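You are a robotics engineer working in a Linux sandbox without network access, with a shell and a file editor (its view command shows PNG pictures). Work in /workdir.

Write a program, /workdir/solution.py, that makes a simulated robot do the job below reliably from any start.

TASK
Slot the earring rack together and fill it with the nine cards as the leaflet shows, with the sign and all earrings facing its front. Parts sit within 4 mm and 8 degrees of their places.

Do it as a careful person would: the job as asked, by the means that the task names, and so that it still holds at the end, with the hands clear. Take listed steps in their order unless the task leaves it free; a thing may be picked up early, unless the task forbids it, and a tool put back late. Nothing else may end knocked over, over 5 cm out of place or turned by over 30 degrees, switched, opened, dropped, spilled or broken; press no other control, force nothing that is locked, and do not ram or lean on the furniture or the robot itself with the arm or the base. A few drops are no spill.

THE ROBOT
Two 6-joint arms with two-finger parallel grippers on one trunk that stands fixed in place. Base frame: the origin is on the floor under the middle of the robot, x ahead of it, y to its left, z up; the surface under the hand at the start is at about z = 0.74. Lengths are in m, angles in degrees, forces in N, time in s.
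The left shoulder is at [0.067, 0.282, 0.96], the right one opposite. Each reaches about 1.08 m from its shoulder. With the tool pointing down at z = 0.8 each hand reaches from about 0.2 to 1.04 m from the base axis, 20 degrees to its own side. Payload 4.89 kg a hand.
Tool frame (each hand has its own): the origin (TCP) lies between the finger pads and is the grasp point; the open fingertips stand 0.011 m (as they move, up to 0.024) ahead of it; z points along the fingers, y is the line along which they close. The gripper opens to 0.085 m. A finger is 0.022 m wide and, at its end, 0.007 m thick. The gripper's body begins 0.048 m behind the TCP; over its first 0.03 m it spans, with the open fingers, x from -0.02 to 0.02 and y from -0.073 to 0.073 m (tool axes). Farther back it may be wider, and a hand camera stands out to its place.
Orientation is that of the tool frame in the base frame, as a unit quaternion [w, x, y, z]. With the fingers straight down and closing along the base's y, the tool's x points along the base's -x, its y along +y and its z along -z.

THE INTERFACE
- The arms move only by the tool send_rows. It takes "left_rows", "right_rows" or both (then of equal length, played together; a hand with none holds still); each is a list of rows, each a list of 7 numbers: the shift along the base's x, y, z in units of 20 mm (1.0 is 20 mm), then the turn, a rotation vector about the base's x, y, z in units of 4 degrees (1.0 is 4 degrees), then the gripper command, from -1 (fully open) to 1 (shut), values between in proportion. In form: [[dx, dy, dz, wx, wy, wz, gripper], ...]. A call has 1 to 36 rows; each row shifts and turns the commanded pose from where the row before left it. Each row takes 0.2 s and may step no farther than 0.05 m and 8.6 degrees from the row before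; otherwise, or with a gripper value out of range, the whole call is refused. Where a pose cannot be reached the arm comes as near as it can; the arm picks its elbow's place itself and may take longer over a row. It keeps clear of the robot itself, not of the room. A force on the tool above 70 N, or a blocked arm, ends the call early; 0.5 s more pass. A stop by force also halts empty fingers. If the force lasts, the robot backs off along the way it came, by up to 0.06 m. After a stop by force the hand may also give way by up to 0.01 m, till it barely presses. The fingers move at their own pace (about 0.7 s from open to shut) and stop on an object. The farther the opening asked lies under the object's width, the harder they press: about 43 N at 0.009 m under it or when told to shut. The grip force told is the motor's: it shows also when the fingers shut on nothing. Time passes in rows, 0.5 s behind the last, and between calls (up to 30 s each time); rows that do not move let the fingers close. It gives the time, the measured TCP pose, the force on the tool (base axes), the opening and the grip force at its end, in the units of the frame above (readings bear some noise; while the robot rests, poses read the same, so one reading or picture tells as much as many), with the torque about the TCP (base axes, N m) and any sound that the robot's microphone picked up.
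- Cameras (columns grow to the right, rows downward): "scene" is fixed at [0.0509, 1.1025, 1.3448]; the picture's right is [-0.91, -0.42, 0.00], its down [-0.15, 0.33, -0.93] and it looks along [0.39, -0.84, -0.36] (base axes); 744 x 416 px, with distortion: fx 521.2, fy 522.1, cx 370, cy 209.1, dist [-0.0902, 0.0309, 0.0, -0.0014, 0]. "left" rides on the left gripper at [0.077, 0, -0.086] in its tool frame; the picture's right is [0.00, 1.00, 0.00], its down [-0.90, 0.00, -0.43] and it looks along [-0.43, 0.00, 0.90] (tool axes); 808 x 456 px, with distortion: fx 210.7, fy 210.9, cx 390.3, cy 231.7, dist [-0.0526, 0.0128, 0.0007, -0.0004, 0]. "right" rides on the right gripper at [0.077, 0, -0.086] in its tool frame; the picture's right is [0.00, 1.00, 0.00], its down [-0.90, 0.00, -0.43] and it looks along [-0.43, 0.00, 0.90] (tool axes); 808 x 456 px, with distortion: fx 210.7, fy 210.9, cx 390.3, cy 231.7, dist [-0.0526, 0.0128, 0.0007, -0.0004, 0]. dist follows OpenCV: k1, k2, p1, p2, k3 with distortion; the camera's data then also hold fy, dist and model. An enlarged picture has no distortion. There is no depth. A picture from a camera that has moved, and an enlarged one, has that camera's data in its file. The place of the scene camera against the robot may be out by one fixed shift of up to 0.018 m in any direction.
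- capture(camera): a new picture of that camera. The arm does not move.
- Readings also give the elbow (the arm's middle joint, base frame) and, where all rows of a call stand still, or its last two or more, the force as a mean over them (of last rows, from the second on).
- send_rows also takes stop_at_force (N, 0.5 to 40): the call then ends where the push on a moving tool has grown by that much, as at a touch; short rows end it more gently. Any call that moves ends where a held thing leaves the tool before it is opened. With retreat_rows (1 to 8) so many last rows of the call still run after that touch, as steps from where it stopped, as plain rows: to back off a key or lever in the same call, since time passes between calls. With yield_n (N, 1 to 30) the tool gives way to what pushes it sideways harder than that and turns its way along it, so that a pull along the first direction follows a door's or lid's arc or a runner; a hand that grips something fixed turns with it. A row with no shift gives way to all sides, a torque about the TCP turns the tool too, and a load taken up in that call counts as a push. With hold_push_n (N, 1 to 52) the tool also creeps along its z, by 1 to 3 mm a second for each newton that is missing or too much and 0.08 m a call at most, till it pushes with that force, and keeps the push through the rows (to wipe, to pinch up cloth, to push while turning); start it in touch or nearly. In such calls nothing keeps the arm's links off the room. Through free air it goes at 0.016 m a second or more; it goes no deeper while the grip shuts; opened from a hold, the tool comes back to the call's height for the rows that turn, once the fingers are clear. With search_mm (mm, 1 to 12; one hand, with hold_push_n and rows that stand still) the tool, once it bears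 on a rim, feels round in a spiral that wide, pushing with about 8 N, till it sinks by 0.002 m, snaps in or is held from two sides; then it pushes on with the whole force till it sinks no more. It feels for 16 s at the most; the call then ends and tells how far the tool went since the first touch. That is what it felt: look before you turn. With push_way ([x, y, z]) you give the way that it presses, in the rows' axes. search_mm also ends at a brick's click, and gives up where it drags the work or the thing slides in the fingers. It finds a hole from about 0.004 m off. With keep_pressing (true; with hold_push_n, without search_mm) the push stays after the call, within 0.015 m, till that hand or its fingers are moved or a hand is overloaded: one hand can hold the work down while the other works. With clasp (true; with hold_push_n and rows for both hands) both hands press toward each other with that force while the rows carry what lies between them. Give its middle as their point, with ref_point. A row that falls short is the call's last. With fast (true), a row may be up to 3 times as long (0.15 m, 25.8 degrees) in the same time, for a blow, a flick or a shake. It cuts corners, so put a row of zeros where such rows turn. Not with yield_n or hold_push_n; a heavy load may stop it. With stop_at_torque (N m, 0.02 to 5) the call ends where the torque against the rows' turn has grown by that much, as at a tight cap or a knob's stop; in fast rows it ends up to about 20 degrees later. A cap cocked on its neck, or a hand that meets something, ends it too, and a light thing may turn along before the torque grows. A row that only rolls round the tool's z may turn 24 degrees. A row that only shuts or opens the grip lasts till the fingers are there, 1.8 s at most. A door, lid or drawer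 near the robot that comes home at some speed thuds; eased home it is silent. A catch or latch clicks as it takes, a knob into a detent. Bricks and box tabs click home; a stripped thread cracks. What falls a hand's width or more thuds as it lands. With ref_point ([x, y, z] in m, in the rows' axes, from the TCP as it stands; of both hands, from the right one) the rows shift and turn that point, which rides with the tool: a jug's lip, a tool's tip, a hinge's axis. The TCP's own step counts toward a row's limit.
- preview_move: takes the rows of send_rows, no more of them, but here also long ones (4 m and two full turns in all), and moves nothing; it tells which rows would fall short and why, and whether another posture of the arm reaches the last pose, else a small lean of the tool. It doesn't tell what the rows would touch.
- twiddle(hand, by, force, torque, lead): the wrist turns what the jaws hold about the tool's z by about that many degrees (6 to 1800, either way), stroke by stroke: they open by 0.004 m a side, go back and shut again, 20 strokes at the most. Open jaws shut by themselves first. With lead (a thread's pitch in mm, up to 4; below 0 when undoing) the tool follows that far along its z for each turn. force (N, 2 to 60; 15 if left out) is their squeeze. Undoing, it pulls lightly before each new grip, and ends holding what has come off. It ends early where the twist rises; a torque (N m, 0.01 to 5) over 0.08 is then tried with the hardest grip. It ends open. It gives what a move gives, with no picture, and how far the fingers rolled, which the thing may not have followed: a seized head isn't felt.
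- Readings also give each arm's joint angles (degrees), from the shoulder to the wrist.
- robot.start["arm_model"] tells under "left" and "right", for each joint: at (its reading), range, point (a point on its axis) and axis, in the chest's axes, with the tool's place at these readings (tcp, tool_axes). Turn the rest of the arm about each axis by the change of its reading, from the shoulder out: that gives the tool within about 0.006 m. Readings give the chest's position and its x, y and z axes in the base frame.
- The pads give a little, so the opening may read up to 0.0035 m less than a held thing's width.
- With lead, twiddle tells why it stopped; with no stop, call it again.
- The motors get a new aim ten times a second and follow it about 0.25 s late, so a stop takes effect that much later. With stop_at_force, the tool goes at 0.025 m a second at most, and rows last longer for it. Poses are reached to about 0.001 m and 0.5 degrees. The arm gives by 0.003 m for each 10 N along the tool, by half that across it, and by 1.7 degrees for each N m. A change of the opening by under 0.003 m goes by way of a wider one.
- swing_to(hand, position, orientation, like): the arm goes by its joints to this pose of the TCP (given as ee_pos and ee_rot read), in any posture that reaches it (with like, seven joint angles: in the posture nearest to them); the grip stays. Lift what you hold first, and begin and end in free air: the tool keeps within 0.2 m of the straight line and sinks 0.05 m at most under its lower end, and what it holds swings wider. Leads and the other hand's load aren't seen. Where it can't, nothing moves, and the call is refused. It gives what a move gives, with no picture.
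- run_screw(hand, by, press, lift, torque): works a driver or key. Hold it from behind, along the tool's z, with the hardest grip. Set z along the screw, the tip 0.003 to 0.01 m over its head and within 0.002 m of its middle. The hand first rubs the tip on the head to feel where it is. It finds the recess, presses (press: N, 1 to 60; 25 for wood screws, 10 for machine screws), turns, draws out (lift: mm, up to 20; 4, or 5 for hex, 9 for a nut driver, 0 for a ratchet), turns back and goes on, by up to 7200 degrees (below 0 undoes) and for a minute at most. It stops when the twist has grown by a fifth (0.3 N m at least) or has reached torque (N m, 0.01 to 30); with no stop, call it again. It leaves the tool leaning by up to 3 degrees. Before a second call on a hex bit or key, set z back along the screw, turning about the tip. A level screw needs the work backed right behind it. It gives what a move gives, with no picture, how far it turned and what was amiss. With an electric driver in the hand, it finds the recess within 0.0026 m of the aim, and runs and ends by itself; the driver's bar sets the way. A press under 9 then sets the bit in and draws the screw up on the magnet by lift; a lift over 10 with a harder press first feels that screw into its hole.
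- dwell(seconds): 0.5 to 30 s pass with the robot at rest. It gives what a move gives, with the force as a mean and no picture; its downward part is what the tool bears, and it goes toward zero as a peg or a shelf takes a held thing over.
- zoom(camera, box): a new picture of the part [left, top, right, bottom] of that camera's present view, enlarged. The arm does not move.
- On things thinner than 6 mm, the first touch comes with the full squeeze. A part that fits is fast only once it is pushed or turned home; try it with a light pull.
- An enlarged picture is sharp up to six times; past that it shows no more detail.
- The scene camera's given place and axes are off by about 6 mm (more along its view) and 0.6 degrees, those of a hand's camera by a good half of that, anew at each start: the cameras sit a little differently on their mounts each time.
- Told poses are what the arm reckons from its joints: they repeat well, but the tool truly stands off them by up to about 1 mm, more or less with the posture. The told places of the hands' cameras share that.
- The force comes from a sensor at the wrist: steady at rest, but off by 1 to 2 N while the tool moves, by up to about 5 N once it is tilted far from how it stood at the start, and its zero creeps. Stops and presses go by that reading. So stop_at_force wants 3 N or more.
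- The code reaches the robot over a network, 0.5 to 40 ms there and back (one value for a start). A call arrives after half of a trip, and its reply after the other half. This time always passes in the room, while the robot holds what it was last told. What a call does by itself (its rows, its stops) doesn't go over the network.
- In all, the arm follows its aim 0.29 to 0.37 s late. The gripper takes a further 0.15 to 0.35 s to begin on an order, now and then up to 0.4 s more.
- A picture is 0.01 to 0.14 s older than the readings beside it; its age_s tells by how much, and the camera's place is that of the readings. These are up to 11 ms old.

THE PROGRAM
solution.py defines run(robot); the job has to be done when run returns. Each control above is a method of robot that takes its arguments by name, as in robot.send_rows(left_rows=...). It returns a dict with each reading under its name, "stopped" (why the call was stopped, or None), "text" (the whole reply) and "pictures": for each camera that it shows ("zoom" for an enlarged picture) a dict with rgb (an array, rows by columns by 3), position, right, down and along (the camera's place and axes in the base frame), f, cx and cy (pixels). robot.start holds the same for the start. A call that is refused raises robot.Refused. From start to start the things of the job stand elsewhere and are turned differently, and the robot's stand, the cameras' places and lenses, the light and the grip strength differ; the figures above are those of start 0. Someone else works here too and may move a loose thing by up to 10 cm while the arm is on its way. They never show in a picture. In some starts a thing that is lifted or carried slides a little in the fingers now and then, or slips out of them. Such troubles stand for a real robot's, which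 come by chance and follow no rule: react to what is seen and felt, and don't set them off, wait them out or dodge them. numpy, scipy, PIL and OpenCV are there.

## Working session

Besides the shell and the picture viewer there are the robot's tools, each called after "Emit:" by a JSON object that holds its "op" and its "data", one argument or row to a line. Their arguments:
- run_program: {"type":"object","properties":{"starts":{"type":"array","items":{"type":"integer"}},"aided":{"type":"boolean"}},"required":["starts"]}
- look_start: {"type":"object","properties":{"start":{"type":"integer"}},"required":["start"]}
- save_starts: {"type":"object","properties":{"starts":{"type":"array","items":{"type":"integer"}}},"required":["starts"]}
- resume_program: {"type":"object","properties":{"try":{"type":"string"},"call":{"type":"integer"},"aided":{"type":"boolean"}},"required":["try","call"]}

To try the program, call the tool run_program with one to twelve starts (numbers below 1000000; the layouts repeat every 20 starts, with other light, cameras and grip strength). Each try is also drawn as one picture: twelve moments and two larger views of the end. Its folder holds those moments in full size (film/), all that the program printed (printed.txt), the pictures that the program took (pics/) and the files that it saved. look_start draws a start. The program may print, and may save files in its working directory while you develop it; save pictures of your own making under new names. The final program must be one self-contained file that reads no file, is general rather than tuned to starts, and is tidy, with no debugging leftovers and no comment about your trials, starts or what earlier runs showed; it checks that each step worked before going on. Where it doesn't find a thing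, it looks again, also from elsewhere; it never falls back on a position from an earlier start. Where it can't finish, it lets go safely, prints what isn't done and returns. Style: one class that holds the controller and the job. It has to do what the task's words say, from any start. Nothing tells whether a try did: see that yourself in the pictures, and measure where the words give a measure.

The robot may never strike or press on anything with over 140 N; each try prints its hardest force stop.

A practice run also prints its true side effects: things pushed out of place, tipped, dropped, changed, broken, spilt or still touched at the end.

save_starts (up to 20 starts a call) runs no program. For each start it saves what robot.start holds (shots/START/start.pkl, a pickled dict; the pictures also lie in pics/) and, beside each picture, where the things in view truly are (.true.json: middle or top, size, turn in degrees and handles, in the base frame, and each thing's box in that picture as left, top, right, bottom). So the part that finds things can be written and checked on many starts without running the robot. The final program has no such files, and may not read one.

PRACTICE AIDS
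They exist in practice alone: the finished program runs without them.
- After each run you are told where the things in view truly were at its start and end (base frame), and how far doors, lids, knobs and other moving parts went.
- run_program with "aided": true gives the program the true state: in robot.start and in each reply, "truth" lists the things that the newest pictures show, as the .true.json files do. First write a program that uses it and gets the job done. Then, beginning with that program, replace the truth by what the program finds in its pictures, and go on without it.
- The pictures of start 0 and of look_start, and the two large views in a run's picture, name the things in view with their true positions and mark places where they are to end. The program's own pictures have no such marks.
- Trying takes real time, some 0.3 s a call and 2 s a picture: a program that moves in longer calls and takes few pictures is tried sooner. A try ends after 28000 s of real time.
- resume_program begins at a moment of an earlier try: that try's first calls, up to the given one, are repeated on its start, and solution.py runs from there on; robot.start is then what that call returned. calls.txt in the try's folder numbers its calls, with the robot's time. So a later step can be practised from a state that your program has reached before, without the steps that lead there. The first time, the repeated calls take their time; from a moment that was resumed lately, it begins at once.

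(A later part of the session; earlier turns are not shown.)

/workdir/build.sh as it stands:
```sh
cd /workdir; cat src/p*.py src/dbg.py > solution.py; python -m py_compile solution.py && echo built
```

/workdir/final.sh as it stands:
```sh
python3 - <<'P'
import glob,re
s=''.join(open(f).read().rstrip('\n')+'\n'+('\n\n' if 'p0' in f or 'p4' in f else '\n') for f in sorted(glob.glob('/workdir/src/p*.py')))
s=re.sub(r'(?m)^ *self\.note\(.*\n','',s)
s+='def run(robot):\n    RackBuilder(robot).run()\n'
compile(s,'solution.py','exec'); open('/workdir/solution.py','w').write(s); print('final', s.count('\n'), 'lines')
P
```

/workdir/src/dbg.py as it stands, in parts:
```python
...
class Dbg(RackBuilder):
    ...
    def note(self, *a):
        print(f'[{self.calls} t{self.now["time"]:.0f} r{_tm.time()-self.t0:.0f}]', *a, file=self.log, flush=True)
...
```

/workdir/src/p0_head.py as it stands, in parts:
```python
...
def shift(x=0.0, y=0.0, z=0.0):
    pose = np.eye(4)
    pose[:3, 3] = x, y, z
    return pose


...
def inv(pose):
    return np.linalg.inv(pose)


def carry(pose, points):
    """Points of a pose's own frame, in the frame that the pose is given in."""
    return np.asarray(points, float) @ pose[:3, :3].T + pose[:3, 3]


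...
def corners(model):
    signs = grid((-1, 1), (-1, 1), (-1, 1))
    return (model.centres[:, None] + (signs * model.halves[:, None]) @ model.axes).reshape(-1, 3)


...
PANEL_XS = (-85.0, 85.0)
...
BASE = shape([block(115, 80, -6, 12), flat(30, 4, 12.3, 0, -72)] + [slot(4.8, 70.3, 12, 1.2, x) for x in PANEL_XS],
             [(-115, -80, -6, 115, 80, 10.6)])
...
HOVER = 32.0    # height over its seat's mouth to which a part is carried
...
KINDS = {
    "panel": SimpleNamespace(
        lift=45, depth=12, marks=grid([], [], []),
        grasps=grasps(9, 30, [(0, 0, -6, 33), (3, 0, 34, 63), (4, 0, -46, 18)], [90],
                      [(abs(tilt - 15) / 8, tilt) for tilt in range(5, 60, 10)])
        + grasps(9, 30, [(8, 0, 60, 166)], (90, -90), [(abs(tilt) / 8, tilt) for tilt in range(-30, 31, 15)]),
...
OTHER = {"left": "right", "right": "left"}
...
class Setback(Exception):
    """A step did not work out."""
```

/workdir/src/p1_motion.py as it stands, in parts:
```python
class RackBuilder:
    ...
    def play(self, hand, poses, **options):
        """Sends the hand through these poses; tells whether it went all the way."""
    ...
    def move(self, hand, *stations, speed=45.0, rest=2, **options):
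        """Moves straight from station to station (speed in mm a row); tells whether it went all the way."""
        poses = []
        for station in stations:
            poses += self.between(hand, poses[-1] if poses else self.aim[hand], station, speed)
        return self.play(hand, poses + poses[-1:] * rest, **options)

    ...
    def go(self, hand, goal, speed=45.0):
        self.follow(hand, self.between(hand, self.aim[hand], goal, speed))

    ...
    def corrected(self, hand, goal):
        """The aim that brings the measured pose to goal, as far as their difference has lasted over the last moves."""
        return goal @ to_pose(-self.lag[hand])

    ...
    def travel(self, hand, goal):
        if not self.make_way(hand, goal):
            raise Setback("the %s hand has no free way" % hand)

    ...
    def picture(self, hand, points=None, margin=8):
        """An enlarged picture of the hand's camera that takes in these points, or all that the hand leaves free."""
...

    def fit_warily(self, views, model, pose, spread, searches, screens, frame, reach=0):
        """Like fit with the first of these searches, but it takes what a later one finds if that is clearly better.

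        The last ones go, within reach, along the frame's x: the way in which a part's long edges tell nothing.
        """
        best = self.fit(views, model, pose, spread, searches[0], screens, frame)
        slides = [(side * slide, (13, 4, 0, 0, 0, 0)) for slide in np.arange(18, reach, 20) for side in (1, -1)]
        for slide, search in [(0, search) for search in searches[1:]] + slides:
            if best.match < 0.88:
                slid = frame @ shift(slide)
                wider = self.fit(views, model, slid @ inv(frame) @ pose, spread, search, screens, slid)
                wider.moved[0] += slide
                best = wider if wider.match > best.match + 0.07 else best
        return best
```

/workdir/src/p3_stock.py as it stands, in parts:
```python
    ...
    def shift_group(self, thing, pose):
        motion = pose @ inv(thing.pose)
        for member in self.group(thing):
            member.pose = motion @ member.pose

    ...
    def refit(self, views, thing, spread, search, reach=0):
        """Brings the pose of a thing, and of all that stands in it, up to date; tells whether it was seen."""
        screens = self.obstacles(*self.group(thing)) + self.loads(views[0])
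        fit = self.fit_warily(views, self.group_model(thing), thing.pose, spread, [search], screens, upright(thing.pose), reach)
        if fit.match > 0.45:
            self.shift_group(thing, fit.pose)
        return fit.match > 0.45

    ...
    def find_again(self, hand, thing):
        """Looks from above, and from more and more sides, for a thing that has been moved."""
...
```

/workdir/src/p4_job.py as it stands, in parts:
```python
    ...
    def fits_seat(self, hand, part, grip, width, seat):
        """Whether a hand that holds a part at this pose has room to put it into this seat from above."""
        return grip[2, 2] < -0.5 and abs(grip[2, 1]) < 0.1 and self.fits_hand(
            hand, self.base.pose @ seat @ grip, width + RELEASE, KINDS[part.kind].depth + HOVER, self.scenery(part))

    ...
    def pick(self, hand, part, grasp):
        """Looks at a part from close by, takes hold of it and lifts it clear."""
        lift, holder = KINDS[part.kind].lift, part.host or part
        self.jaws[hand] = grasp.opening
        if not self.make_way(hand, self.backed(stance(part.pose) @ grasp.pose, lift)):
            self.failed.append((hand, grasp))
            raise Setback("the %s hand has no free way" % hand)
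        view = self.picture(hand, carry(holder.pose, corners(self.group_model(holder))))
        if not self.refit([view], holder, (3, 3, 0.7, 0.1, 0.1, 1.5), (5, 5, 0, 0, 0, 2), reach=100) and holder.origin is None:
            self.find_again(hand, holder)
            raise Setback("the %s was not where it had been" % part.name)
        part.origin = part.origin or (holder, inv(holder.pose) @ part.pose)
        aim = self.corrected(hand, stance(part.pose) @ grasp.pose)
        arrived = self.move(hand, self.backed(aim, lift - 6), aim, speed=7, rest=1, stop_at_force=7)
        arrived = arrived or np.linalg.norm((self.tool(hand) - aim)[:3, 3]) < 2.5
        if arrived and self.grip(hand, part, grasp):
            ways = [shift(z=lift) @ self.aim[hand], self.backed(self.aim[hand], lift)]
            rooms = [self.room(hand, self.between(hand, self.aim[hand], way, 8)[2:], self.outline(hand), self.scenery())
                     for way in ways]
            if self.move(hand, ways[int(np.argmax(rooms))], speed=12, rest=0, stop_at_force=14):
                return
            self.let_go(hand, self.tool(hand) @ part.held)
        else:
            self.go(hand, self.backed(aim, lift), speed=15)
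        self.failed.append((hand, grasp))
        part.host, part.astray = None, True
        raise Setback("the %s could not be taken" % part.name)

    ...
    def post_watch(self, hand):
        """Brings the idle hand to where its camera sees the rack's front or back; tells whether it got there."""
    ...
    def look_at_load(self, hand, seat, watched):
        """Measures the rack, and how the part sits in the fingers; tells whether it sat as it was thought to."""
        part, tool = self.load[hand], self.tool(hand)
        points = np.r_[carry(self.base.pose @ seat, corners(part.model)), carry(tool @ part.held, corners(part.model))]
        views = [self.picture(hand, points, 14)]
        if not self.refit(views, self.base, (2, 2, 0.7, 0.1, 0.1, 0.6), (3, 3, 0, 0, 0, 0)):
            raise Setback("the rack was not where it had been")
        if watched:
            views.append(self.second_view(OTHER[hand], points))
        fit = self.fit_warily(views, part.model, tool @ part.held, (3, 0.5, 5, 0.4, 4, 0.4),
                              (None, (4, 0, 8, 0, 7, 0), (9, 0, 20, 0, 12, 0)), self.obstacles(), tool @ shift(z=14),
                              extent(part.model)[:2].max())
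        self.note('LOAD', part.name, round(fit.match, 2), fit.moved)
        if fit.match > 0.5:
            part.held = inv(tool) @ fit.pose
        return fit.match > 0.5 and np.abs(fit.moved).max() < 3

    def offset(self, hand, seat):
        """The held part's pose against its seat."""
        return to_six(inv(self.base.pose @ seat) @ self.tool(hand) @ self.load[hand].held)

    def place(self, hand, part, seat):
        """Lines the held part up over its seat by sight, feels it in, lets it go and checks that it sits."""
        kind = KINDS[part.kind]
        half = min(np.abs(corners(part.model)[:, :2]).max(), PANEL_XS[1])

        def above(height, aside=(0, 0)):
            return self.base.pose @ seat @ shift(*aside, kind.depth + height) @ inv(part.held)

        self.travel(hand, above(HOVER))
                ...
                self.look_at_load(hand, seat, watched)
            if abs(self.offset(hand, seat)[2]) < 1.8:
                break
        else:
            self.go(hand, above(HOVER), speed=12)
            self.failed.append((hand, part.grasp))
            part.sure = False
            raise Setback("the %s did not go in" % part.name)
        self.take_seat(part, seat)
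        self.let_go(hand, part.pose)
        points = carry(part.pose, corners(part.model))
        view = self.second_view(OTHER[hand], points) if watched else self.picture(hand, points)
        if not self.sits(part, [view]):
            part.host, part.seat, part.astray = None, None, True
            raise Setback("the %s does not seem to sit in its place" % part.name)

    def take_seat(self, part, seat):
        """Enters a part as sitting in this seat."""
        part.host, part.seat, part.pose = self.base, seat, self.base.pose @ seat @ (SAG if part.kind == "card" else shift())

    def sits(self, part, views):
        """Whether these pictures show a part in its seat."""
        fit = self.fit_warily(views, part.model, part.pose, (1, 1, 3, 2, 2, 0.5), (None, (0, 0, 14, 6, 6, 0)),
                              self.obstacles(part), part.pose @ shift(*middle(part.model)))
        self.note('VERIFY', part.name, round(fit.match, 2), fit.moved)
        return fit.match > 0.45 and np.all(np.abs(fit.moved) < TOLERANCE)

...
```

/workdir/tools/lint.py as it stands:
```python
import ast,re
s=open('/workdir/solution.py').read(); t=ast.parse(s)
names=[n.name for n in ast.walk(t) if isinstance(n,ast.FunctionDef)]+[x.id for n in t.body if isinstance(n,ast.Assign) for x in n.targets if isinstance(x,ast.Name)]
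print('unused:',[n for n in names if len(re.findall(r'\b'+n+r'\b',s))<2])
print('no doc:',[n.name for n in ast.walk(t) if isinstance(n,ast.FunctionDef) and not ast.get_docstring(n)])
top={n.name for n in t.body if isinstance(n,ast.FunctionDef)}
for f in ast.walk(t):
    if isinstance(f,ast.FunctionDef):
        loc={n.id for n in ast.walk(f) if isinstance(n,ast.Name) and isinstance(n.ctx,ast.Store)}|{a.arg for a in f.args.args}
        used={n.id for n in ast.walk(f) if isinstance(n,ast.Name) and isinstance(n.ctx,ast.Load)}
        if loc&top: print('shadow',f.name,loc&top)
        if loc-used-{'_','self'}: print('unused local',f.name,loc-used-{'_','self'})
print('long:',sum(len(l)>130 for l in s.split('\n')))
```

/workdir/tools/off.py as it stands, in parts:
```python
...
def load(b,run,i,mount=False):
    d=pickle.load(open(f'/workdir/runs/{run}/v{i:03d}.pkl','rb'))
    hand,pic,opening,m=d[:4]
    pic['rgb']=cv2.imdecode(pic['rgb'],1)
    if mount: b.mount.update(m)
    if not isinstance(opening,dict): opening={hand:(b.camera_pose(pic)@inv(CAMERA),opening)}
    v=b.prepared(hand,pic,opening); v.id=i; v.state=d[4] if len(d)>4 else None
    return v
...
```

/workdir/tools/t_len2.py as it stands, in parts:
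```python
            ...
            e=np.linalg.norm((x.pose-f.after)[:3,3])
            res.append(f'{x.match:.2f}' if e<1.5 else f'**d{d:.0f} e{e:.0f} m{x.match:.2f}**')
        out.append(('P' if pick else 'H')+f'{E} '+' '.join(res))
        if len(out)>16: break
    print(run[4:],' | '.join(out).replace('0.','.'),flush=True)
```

```bash
cd /workdir && python3 - <<'E'
def sub(p,a,b,n=1):
    s=open(p).read(); assert s.count(a)==n,(p,a,s.count(a)); open(p,'w').write(s.replace(a,b))
s=open('src/p1_motion.py').read()
old=s[s.index('    def fit_warily'):]
new='''    def fit_warily(self, views, model, pose, spread, searches, screens, frame, reach=0):
        """Like fit with the first of these searches, but it takes what a later one finds if that is clearly better.

        The last ones go, within reach, along the frame's x: the way in which a part's long edges tell nothing.
        """
        def attempt(search, slide=0):
            slid = frame @ shift(slide)
            fit = self.fit(views, model, slid @ inv(frame) @ pose, spread, search, screens, slid)
            fit.moved[0] += slide
            return fit

        best = attempt(searches[0])
        slides = [((13, spread[1], 0, 0, 0, 0), side * slide) for slide in np.arange(18, reach, 20) for side in (1, -1)]
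        for tries in [[(search, 0)] for search in searches[1:]] + [slides]:
            if best.match < 0.88:
                best = max([best, *itertools.starmap(attempt, tries)], key=lambda fit: fit.match + 0.07 * (fit is best))
        return best
'''
open('src/p1_motion.py','w').write(s.replace(old,new))

p='src/p4_job.py'
sub(p,'''"""Measures the rack, and how the part sits in the fingers; tells whether it sat as it was thought to."""''',
      '''"""Measures the rack, and how the part sits in the fingers; tells how far it has slid there, if it is seen."""''')
sub(p,'''        if fit.match > 0.5:
            part.held = inv(tool) @ fit.pose
        return fit.match > 0.5 and np.abs(fit.moved).max() < 3
''','''        if fit.match <= 0.5:
            return None
        part.held = inv(tool) @ fit.pose
        return np.abs(fit.moved).max()
''')
s=open(p).read()
old=s[s.index('    def place(self'):s.index('        self.take_seat(part, seat)\n        self.let_go')]
new='''    def above(self, part, seat, height, aside=(0, 0)):
        """The pose of the hand that has its part this high over the mouth of a seat."""
        return self.base.pose @ seat @ shift(*aside, KINDS[part.kind].depth + height) @ inv(part.held)

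    def sight(self, hand, seat, watched):
        """Looks at the held part just over its seat till it keeps still; tells whether it can be put in as it is held."""
        part = self.load[hand]
        for _ in range(3):
            self.move(hand, self.corrected(hand, self.above(part, seat, 12)), speed=10, stop_at_force=5)
            slide = self.look_at_load(hand, seat, watched)
            if slide is None:
                continue
            if slide < 3:
                break
            if slide > 10 and not self.fits_seat(hand, part, inv(part.held), part.grasp.width, seat):
                return False
        return slide is not None

    def insert(self, hand, seat, watched):
        """Lines the held part up by sight and feels it into its seat, a little aside if need be; tells whether it is in."""
        part = self.load[hand]
        half = min(np.abs(corners(part.model)[:, :2]).max(), PANEL_XS[1])
        for aside in ((0, 0), (0, 0), (1, 0.5), (-1, -0.5), (-1, 0.5), (1, -0.5)):
            if not self.sight(hand, seat, watched):
                break
            for height in (3.5, 2.5, 2, 2):
                self.move(hand, self.corrected(hand, self.above(part, seat, height, aside)), speed=8, stop_at_force=6)
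                error = self.offset(hand, seat) - [*aside, 0, 0, 0, 0]
                self.note("error", error)
                if np.hypot(*error[:2]) + half * np.radians(abs(error[5])) < 0.9 or self.now["stopped"]:
                    break
            for force, radius, pace in ((6, 0, 1.4), (11, 0.8, 0.6), (11, 0.8, 0.6)):
                rest = self.offset(hand, seat)[2]
                if rest > 1.8:
                    steps = np.arange(1, (rest + 3.5) / pace + 1)
                    self.play(hand, [shift(radius * np.cos(k), radius * np.sin(k), -pace * k) @ self.aim[hand] for k in steps],
                              stop_at_force=force)
                    self.note("pressed", self.offset(hand, seat))
            if abs(self.offset(hand, seat)[2]) > 1.8:
                self.look_at_load(hand, seat, watched)
            if abs(self.offset(hand, seat)[2]) < 1.8:
                return True
        return False

    def place(self, hand, part, seat):
        """Carries the held part to its seat, puts it in, lets it go and checks that it sits."""
        self.travel(hand, self.above(part, seat, HOVER))
        watched = self.post_watch(OTHER[hand])
        view = self.picture(hand, carry(self.base.pose, corners(BASE)))
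        if not self.refit([view], self.base, (3, 3, 0.7, 0.1, 0.1, 1.5), (5, 5, 0, 0, 0, 2)):
            self.find_again(hand, self.base)
            raise Setback("the rack was not where it had been")
        if not self.insert(hand, seat, watched):
            rise = (self.above(part, seat, HOVER) - self.aim[hand])[2, 3]
            self.go(hand, shift(z=rise) @ self.aim[hand], speed=12)
            self.failed.append((hand, part.grasp))
            part.sure = False
            raise Setback("the %s did not go in" % part.name)
'''
open(p,'w').write(s.replace(old,new))
E
cd tools; sed -i 's/if len(out)>16: break/if len(out)>10: break/; s/e<1.5 else/e<3.5 else/' t_len2.py
(OMP_NUM_THREADS=1 python3 t_len2.py 0 2 > /tmp/s0.txt 2>&1 &  OMP_NUM_THREADS=1 python3 t_len2.py 1 2 > /tmp/s1.txt 2>&1; wait); cat /tmp/s0.txt /tmp/s1.txt | sort
```

```text
start104 P232 .94 .94 .94 | H102 .88 .88 .88 | P60 .80 .80 .80 | H60 .95 .95 .95 | P60 .76 .76 **d-19 e128 m.71** | H60 .98 .96 .98 | P60 .83 .83 .72 | H60 .96 .96 .96 | P156 .84 .84 .84 | H12 .51 .77 .54 | P60 .86 .86 .86
start105 P232 .93 .93 .93 | H102 .90 .90 .90 | P60 .65 .63 .64 | H60 .86 .86 .86 | P60 .65 .65 .65 | P60 .59 .59 .54 | H60 .85 .85 .85 | P60 .60 .57 .55 | H60 .80 .80 .80 | P156 .87 .87 .87 | H12 .84 .84 .84
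start106 
start107 P232 .84 .84 .84 | H102 .88 .89 .88 | P60 .73 .73 **d-28 e136 m.73** | H60 .94 .94 .94 | P60 .68 .76 .76 | H60 .88 .88 .88 | P60 .72 .72 .72 | H60 .92 .92 .92 | P156 .84 .84 .84 | H12 .81 .81 .81 | P60 .87 .87 .87
start108 P232 .91 .91 .91 | H102 .93 .93 .93 | P60 .79 .79 .70 | H60 .95 .70 .70 | P60 .80 .80 .80 | H60 .91 .91 .91 | P60 .80 .80 **d-73 e73 m.74** | P60 .88 .88 .88 | H60 .92 .92 .92 | P156 .83 .83 .84 | H12 .72 .72 .75
start109 P232 .93 .93 .93 | H102 .95 .95 .95 | P60 .80 .80 .81 | H60 .92 .92 .92 | P60 **d0 e79 m.38** **d37 e40 m.40** **d-61 e61 m.26** | P60 .68 .68 .68 | H60 .88 .88 .88 | P60 .81 .81 .81 | H60 .93 .93 .93 | P156 .84 **d75 e72 m.78** .84 | H12 .83 .83 .83
start110 P232 .94 .94 .94 | H102 .87 .87 .87 | P60 .68 .80 .80 | H60 .92 .57 .58 | P60 .81 .81 .81 | H60 .91 .91 .91 | P60 .94 **d59 e64 m.83** .94 | H60 .92 .92 .92 | P156 .88 .88 .89 | H12 .72 .72 .72 | P60 .84 .84 .84
start111 P232 .90 .90 .90 | H102 .97 .97 .97 | P60 .79 .79 .79 | H60 .93 .93 .93 | P60 .86 .86 .86 | H60 .92 .92 .92 | P60 .83 .84 .84 | H60 .88 .88 .88 | P156 .84 **d75 e72 m.81** .84 | H12 .75 .75 .73 | P60 .88 .88 .88
start121 P232 .90 .90 .90 | H102 .89 .89 .89 | P60 .79 .79 **d-69 e128 m.71** | H60 .96 .96 .96 | P60 **d0 e49 m.95** **d23 e49 m.95** **d-44 e49 m.95** | H60 **d0 e49 m.96** **d26 e49 m.96** **d-56 e49 m.96** | H60 **d0 e49 m.96** **d61 e49 m.96** **d-9 e49 m.96** | H60 **d0 e49 m.96** **d37 e49 m.96** **d-25 e49 m.96** | H60 .49 **d63 e65 m.60** .24 | H60 .44 **d24 e25 m.48** **d-44 e49 m.46** | H60 .44 **d44 e50 m.95** **d-88 e15 m.35**
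start122 P232 .94 .94 .94 | H102 .96 .96 .96 | P60 .86 .86 .86 | H60 .96 .96 .96 | P60 .88 .88 .88 | H60 .94 .94 .94 | P60 .79 .79 .69 | H60 .94 .94 .94 | P156 .89 .89 .89 | H12 .79 .79 .80 | P60 .90 .90 .91
start135 P232 .90 .90 .90 | H102 .95 .95 .95 | P60 .70 .70 **d-50 e64 m.74** | H60 .98 .98 .98 | P60 .83 .83 .68 | H60 .97 .97 .97 | P60 .78 .65 .78 | H60 .93 .93 .93 | P156 .84 .84 .84 | H12 .84 .84 .84 | P60 .84 .84 .81
start138 P232 .92 .92 .92 | H102 .96 .96 .96 | P60 .85 .85 .85 | H60 .96 .96 .96 | P60 .87 .87 .87 | H60 .94 .94 .94 | P60 .73 .75 .72 | H60 .97 .97 .97 | P156 .83 .83 **d-68 e72 m.77** | H12 **d0 e4 m.68** **d11 e4 m.70** **d-10 e4 m.67** | P60 .87 .87 **d-67 e5 m.74**
```

```bash
cd /workdir && python3 - <<'E'
def sub(p,a,b,n=1):
    s=open(p).read(); assert s.count(a)==n,(p,a,s.count(a)); open(p,'w').write(s.replace(a,b))
p='src/p4_job.py'
sub(p,'''        if not self.refit([view], holder, (3, 3, 0.7, 0.1, 0.1, 1.5), (5, 5, 0, 0, 0, 2), reach=100) and holder.origin is None:
            self.find_again(hand, holder)
''','''        former, untouched = holder.pose, holder.origin is None
        seen = self.refit([view], holder, (3, 3, 0.7, 0.1, 0.1, 1.5), (5, 5, 0, 0, 0, 2), reach=100 * untouched)
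        if untouched and (not seen or np.linalg.norm((holder.pose - former)[:3, 3]) > 12):
            self.shift_group(holder, former)
            self.find_again(hand, holder)
''')
E
sh final.sh && python3 tools/lint.py; sh build.sh; cat tools/lg.sh; grep -n "shift_group" src/*.py
```

```text
final 1792 lines
unused: ['__init__']
no doc: ['shift', 'to_six', 'inv', 'unit', 'heading', 'grid', 'rectangle', 'solid', 'corners', 'run', '__init__', 'opening', 'go', 'set_jaws', 'travel', 'parking', 'park', 'camera_pose', 'group_model', 'shift_group', 'withdrawn', 'free_seats', 'at', 'attempt', 'base_at', 'residuals', 'roomy']
long: 0
built
# compact log filter: lg.sh run
sed -e 's/doubt.*//' -e 's/ T \[[^]]*\]//' -e "s/{'stop_at_force': /SF/" -e 's/stopped in row/STOP/' -e 's/(left hand): the force on the tool changed.*//' -e 's/(right hand): the force on the tool changed.*//' -e 's/  */ /g' -e 's/ r[0-9]*\]/]/' -e 's/\[ /[/g' /workdir/runs/$1/log.txt
src/p3_stock.py:17:    def shift_group(self, thing, pose):
src/p3_stock.py:31:            self.shift_group(thing, fit.pose)
src/p3_stock.py:92:                        self.shift_group(thing, pose)
src/p3_stock.py:115:                return self.shift_group(thing, min(poses, key=lambda pose: np.linalg.norm(pose[:3, 3] - centre)))
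src/p4_job.py:92:            self.shift_group(holder, former)
```

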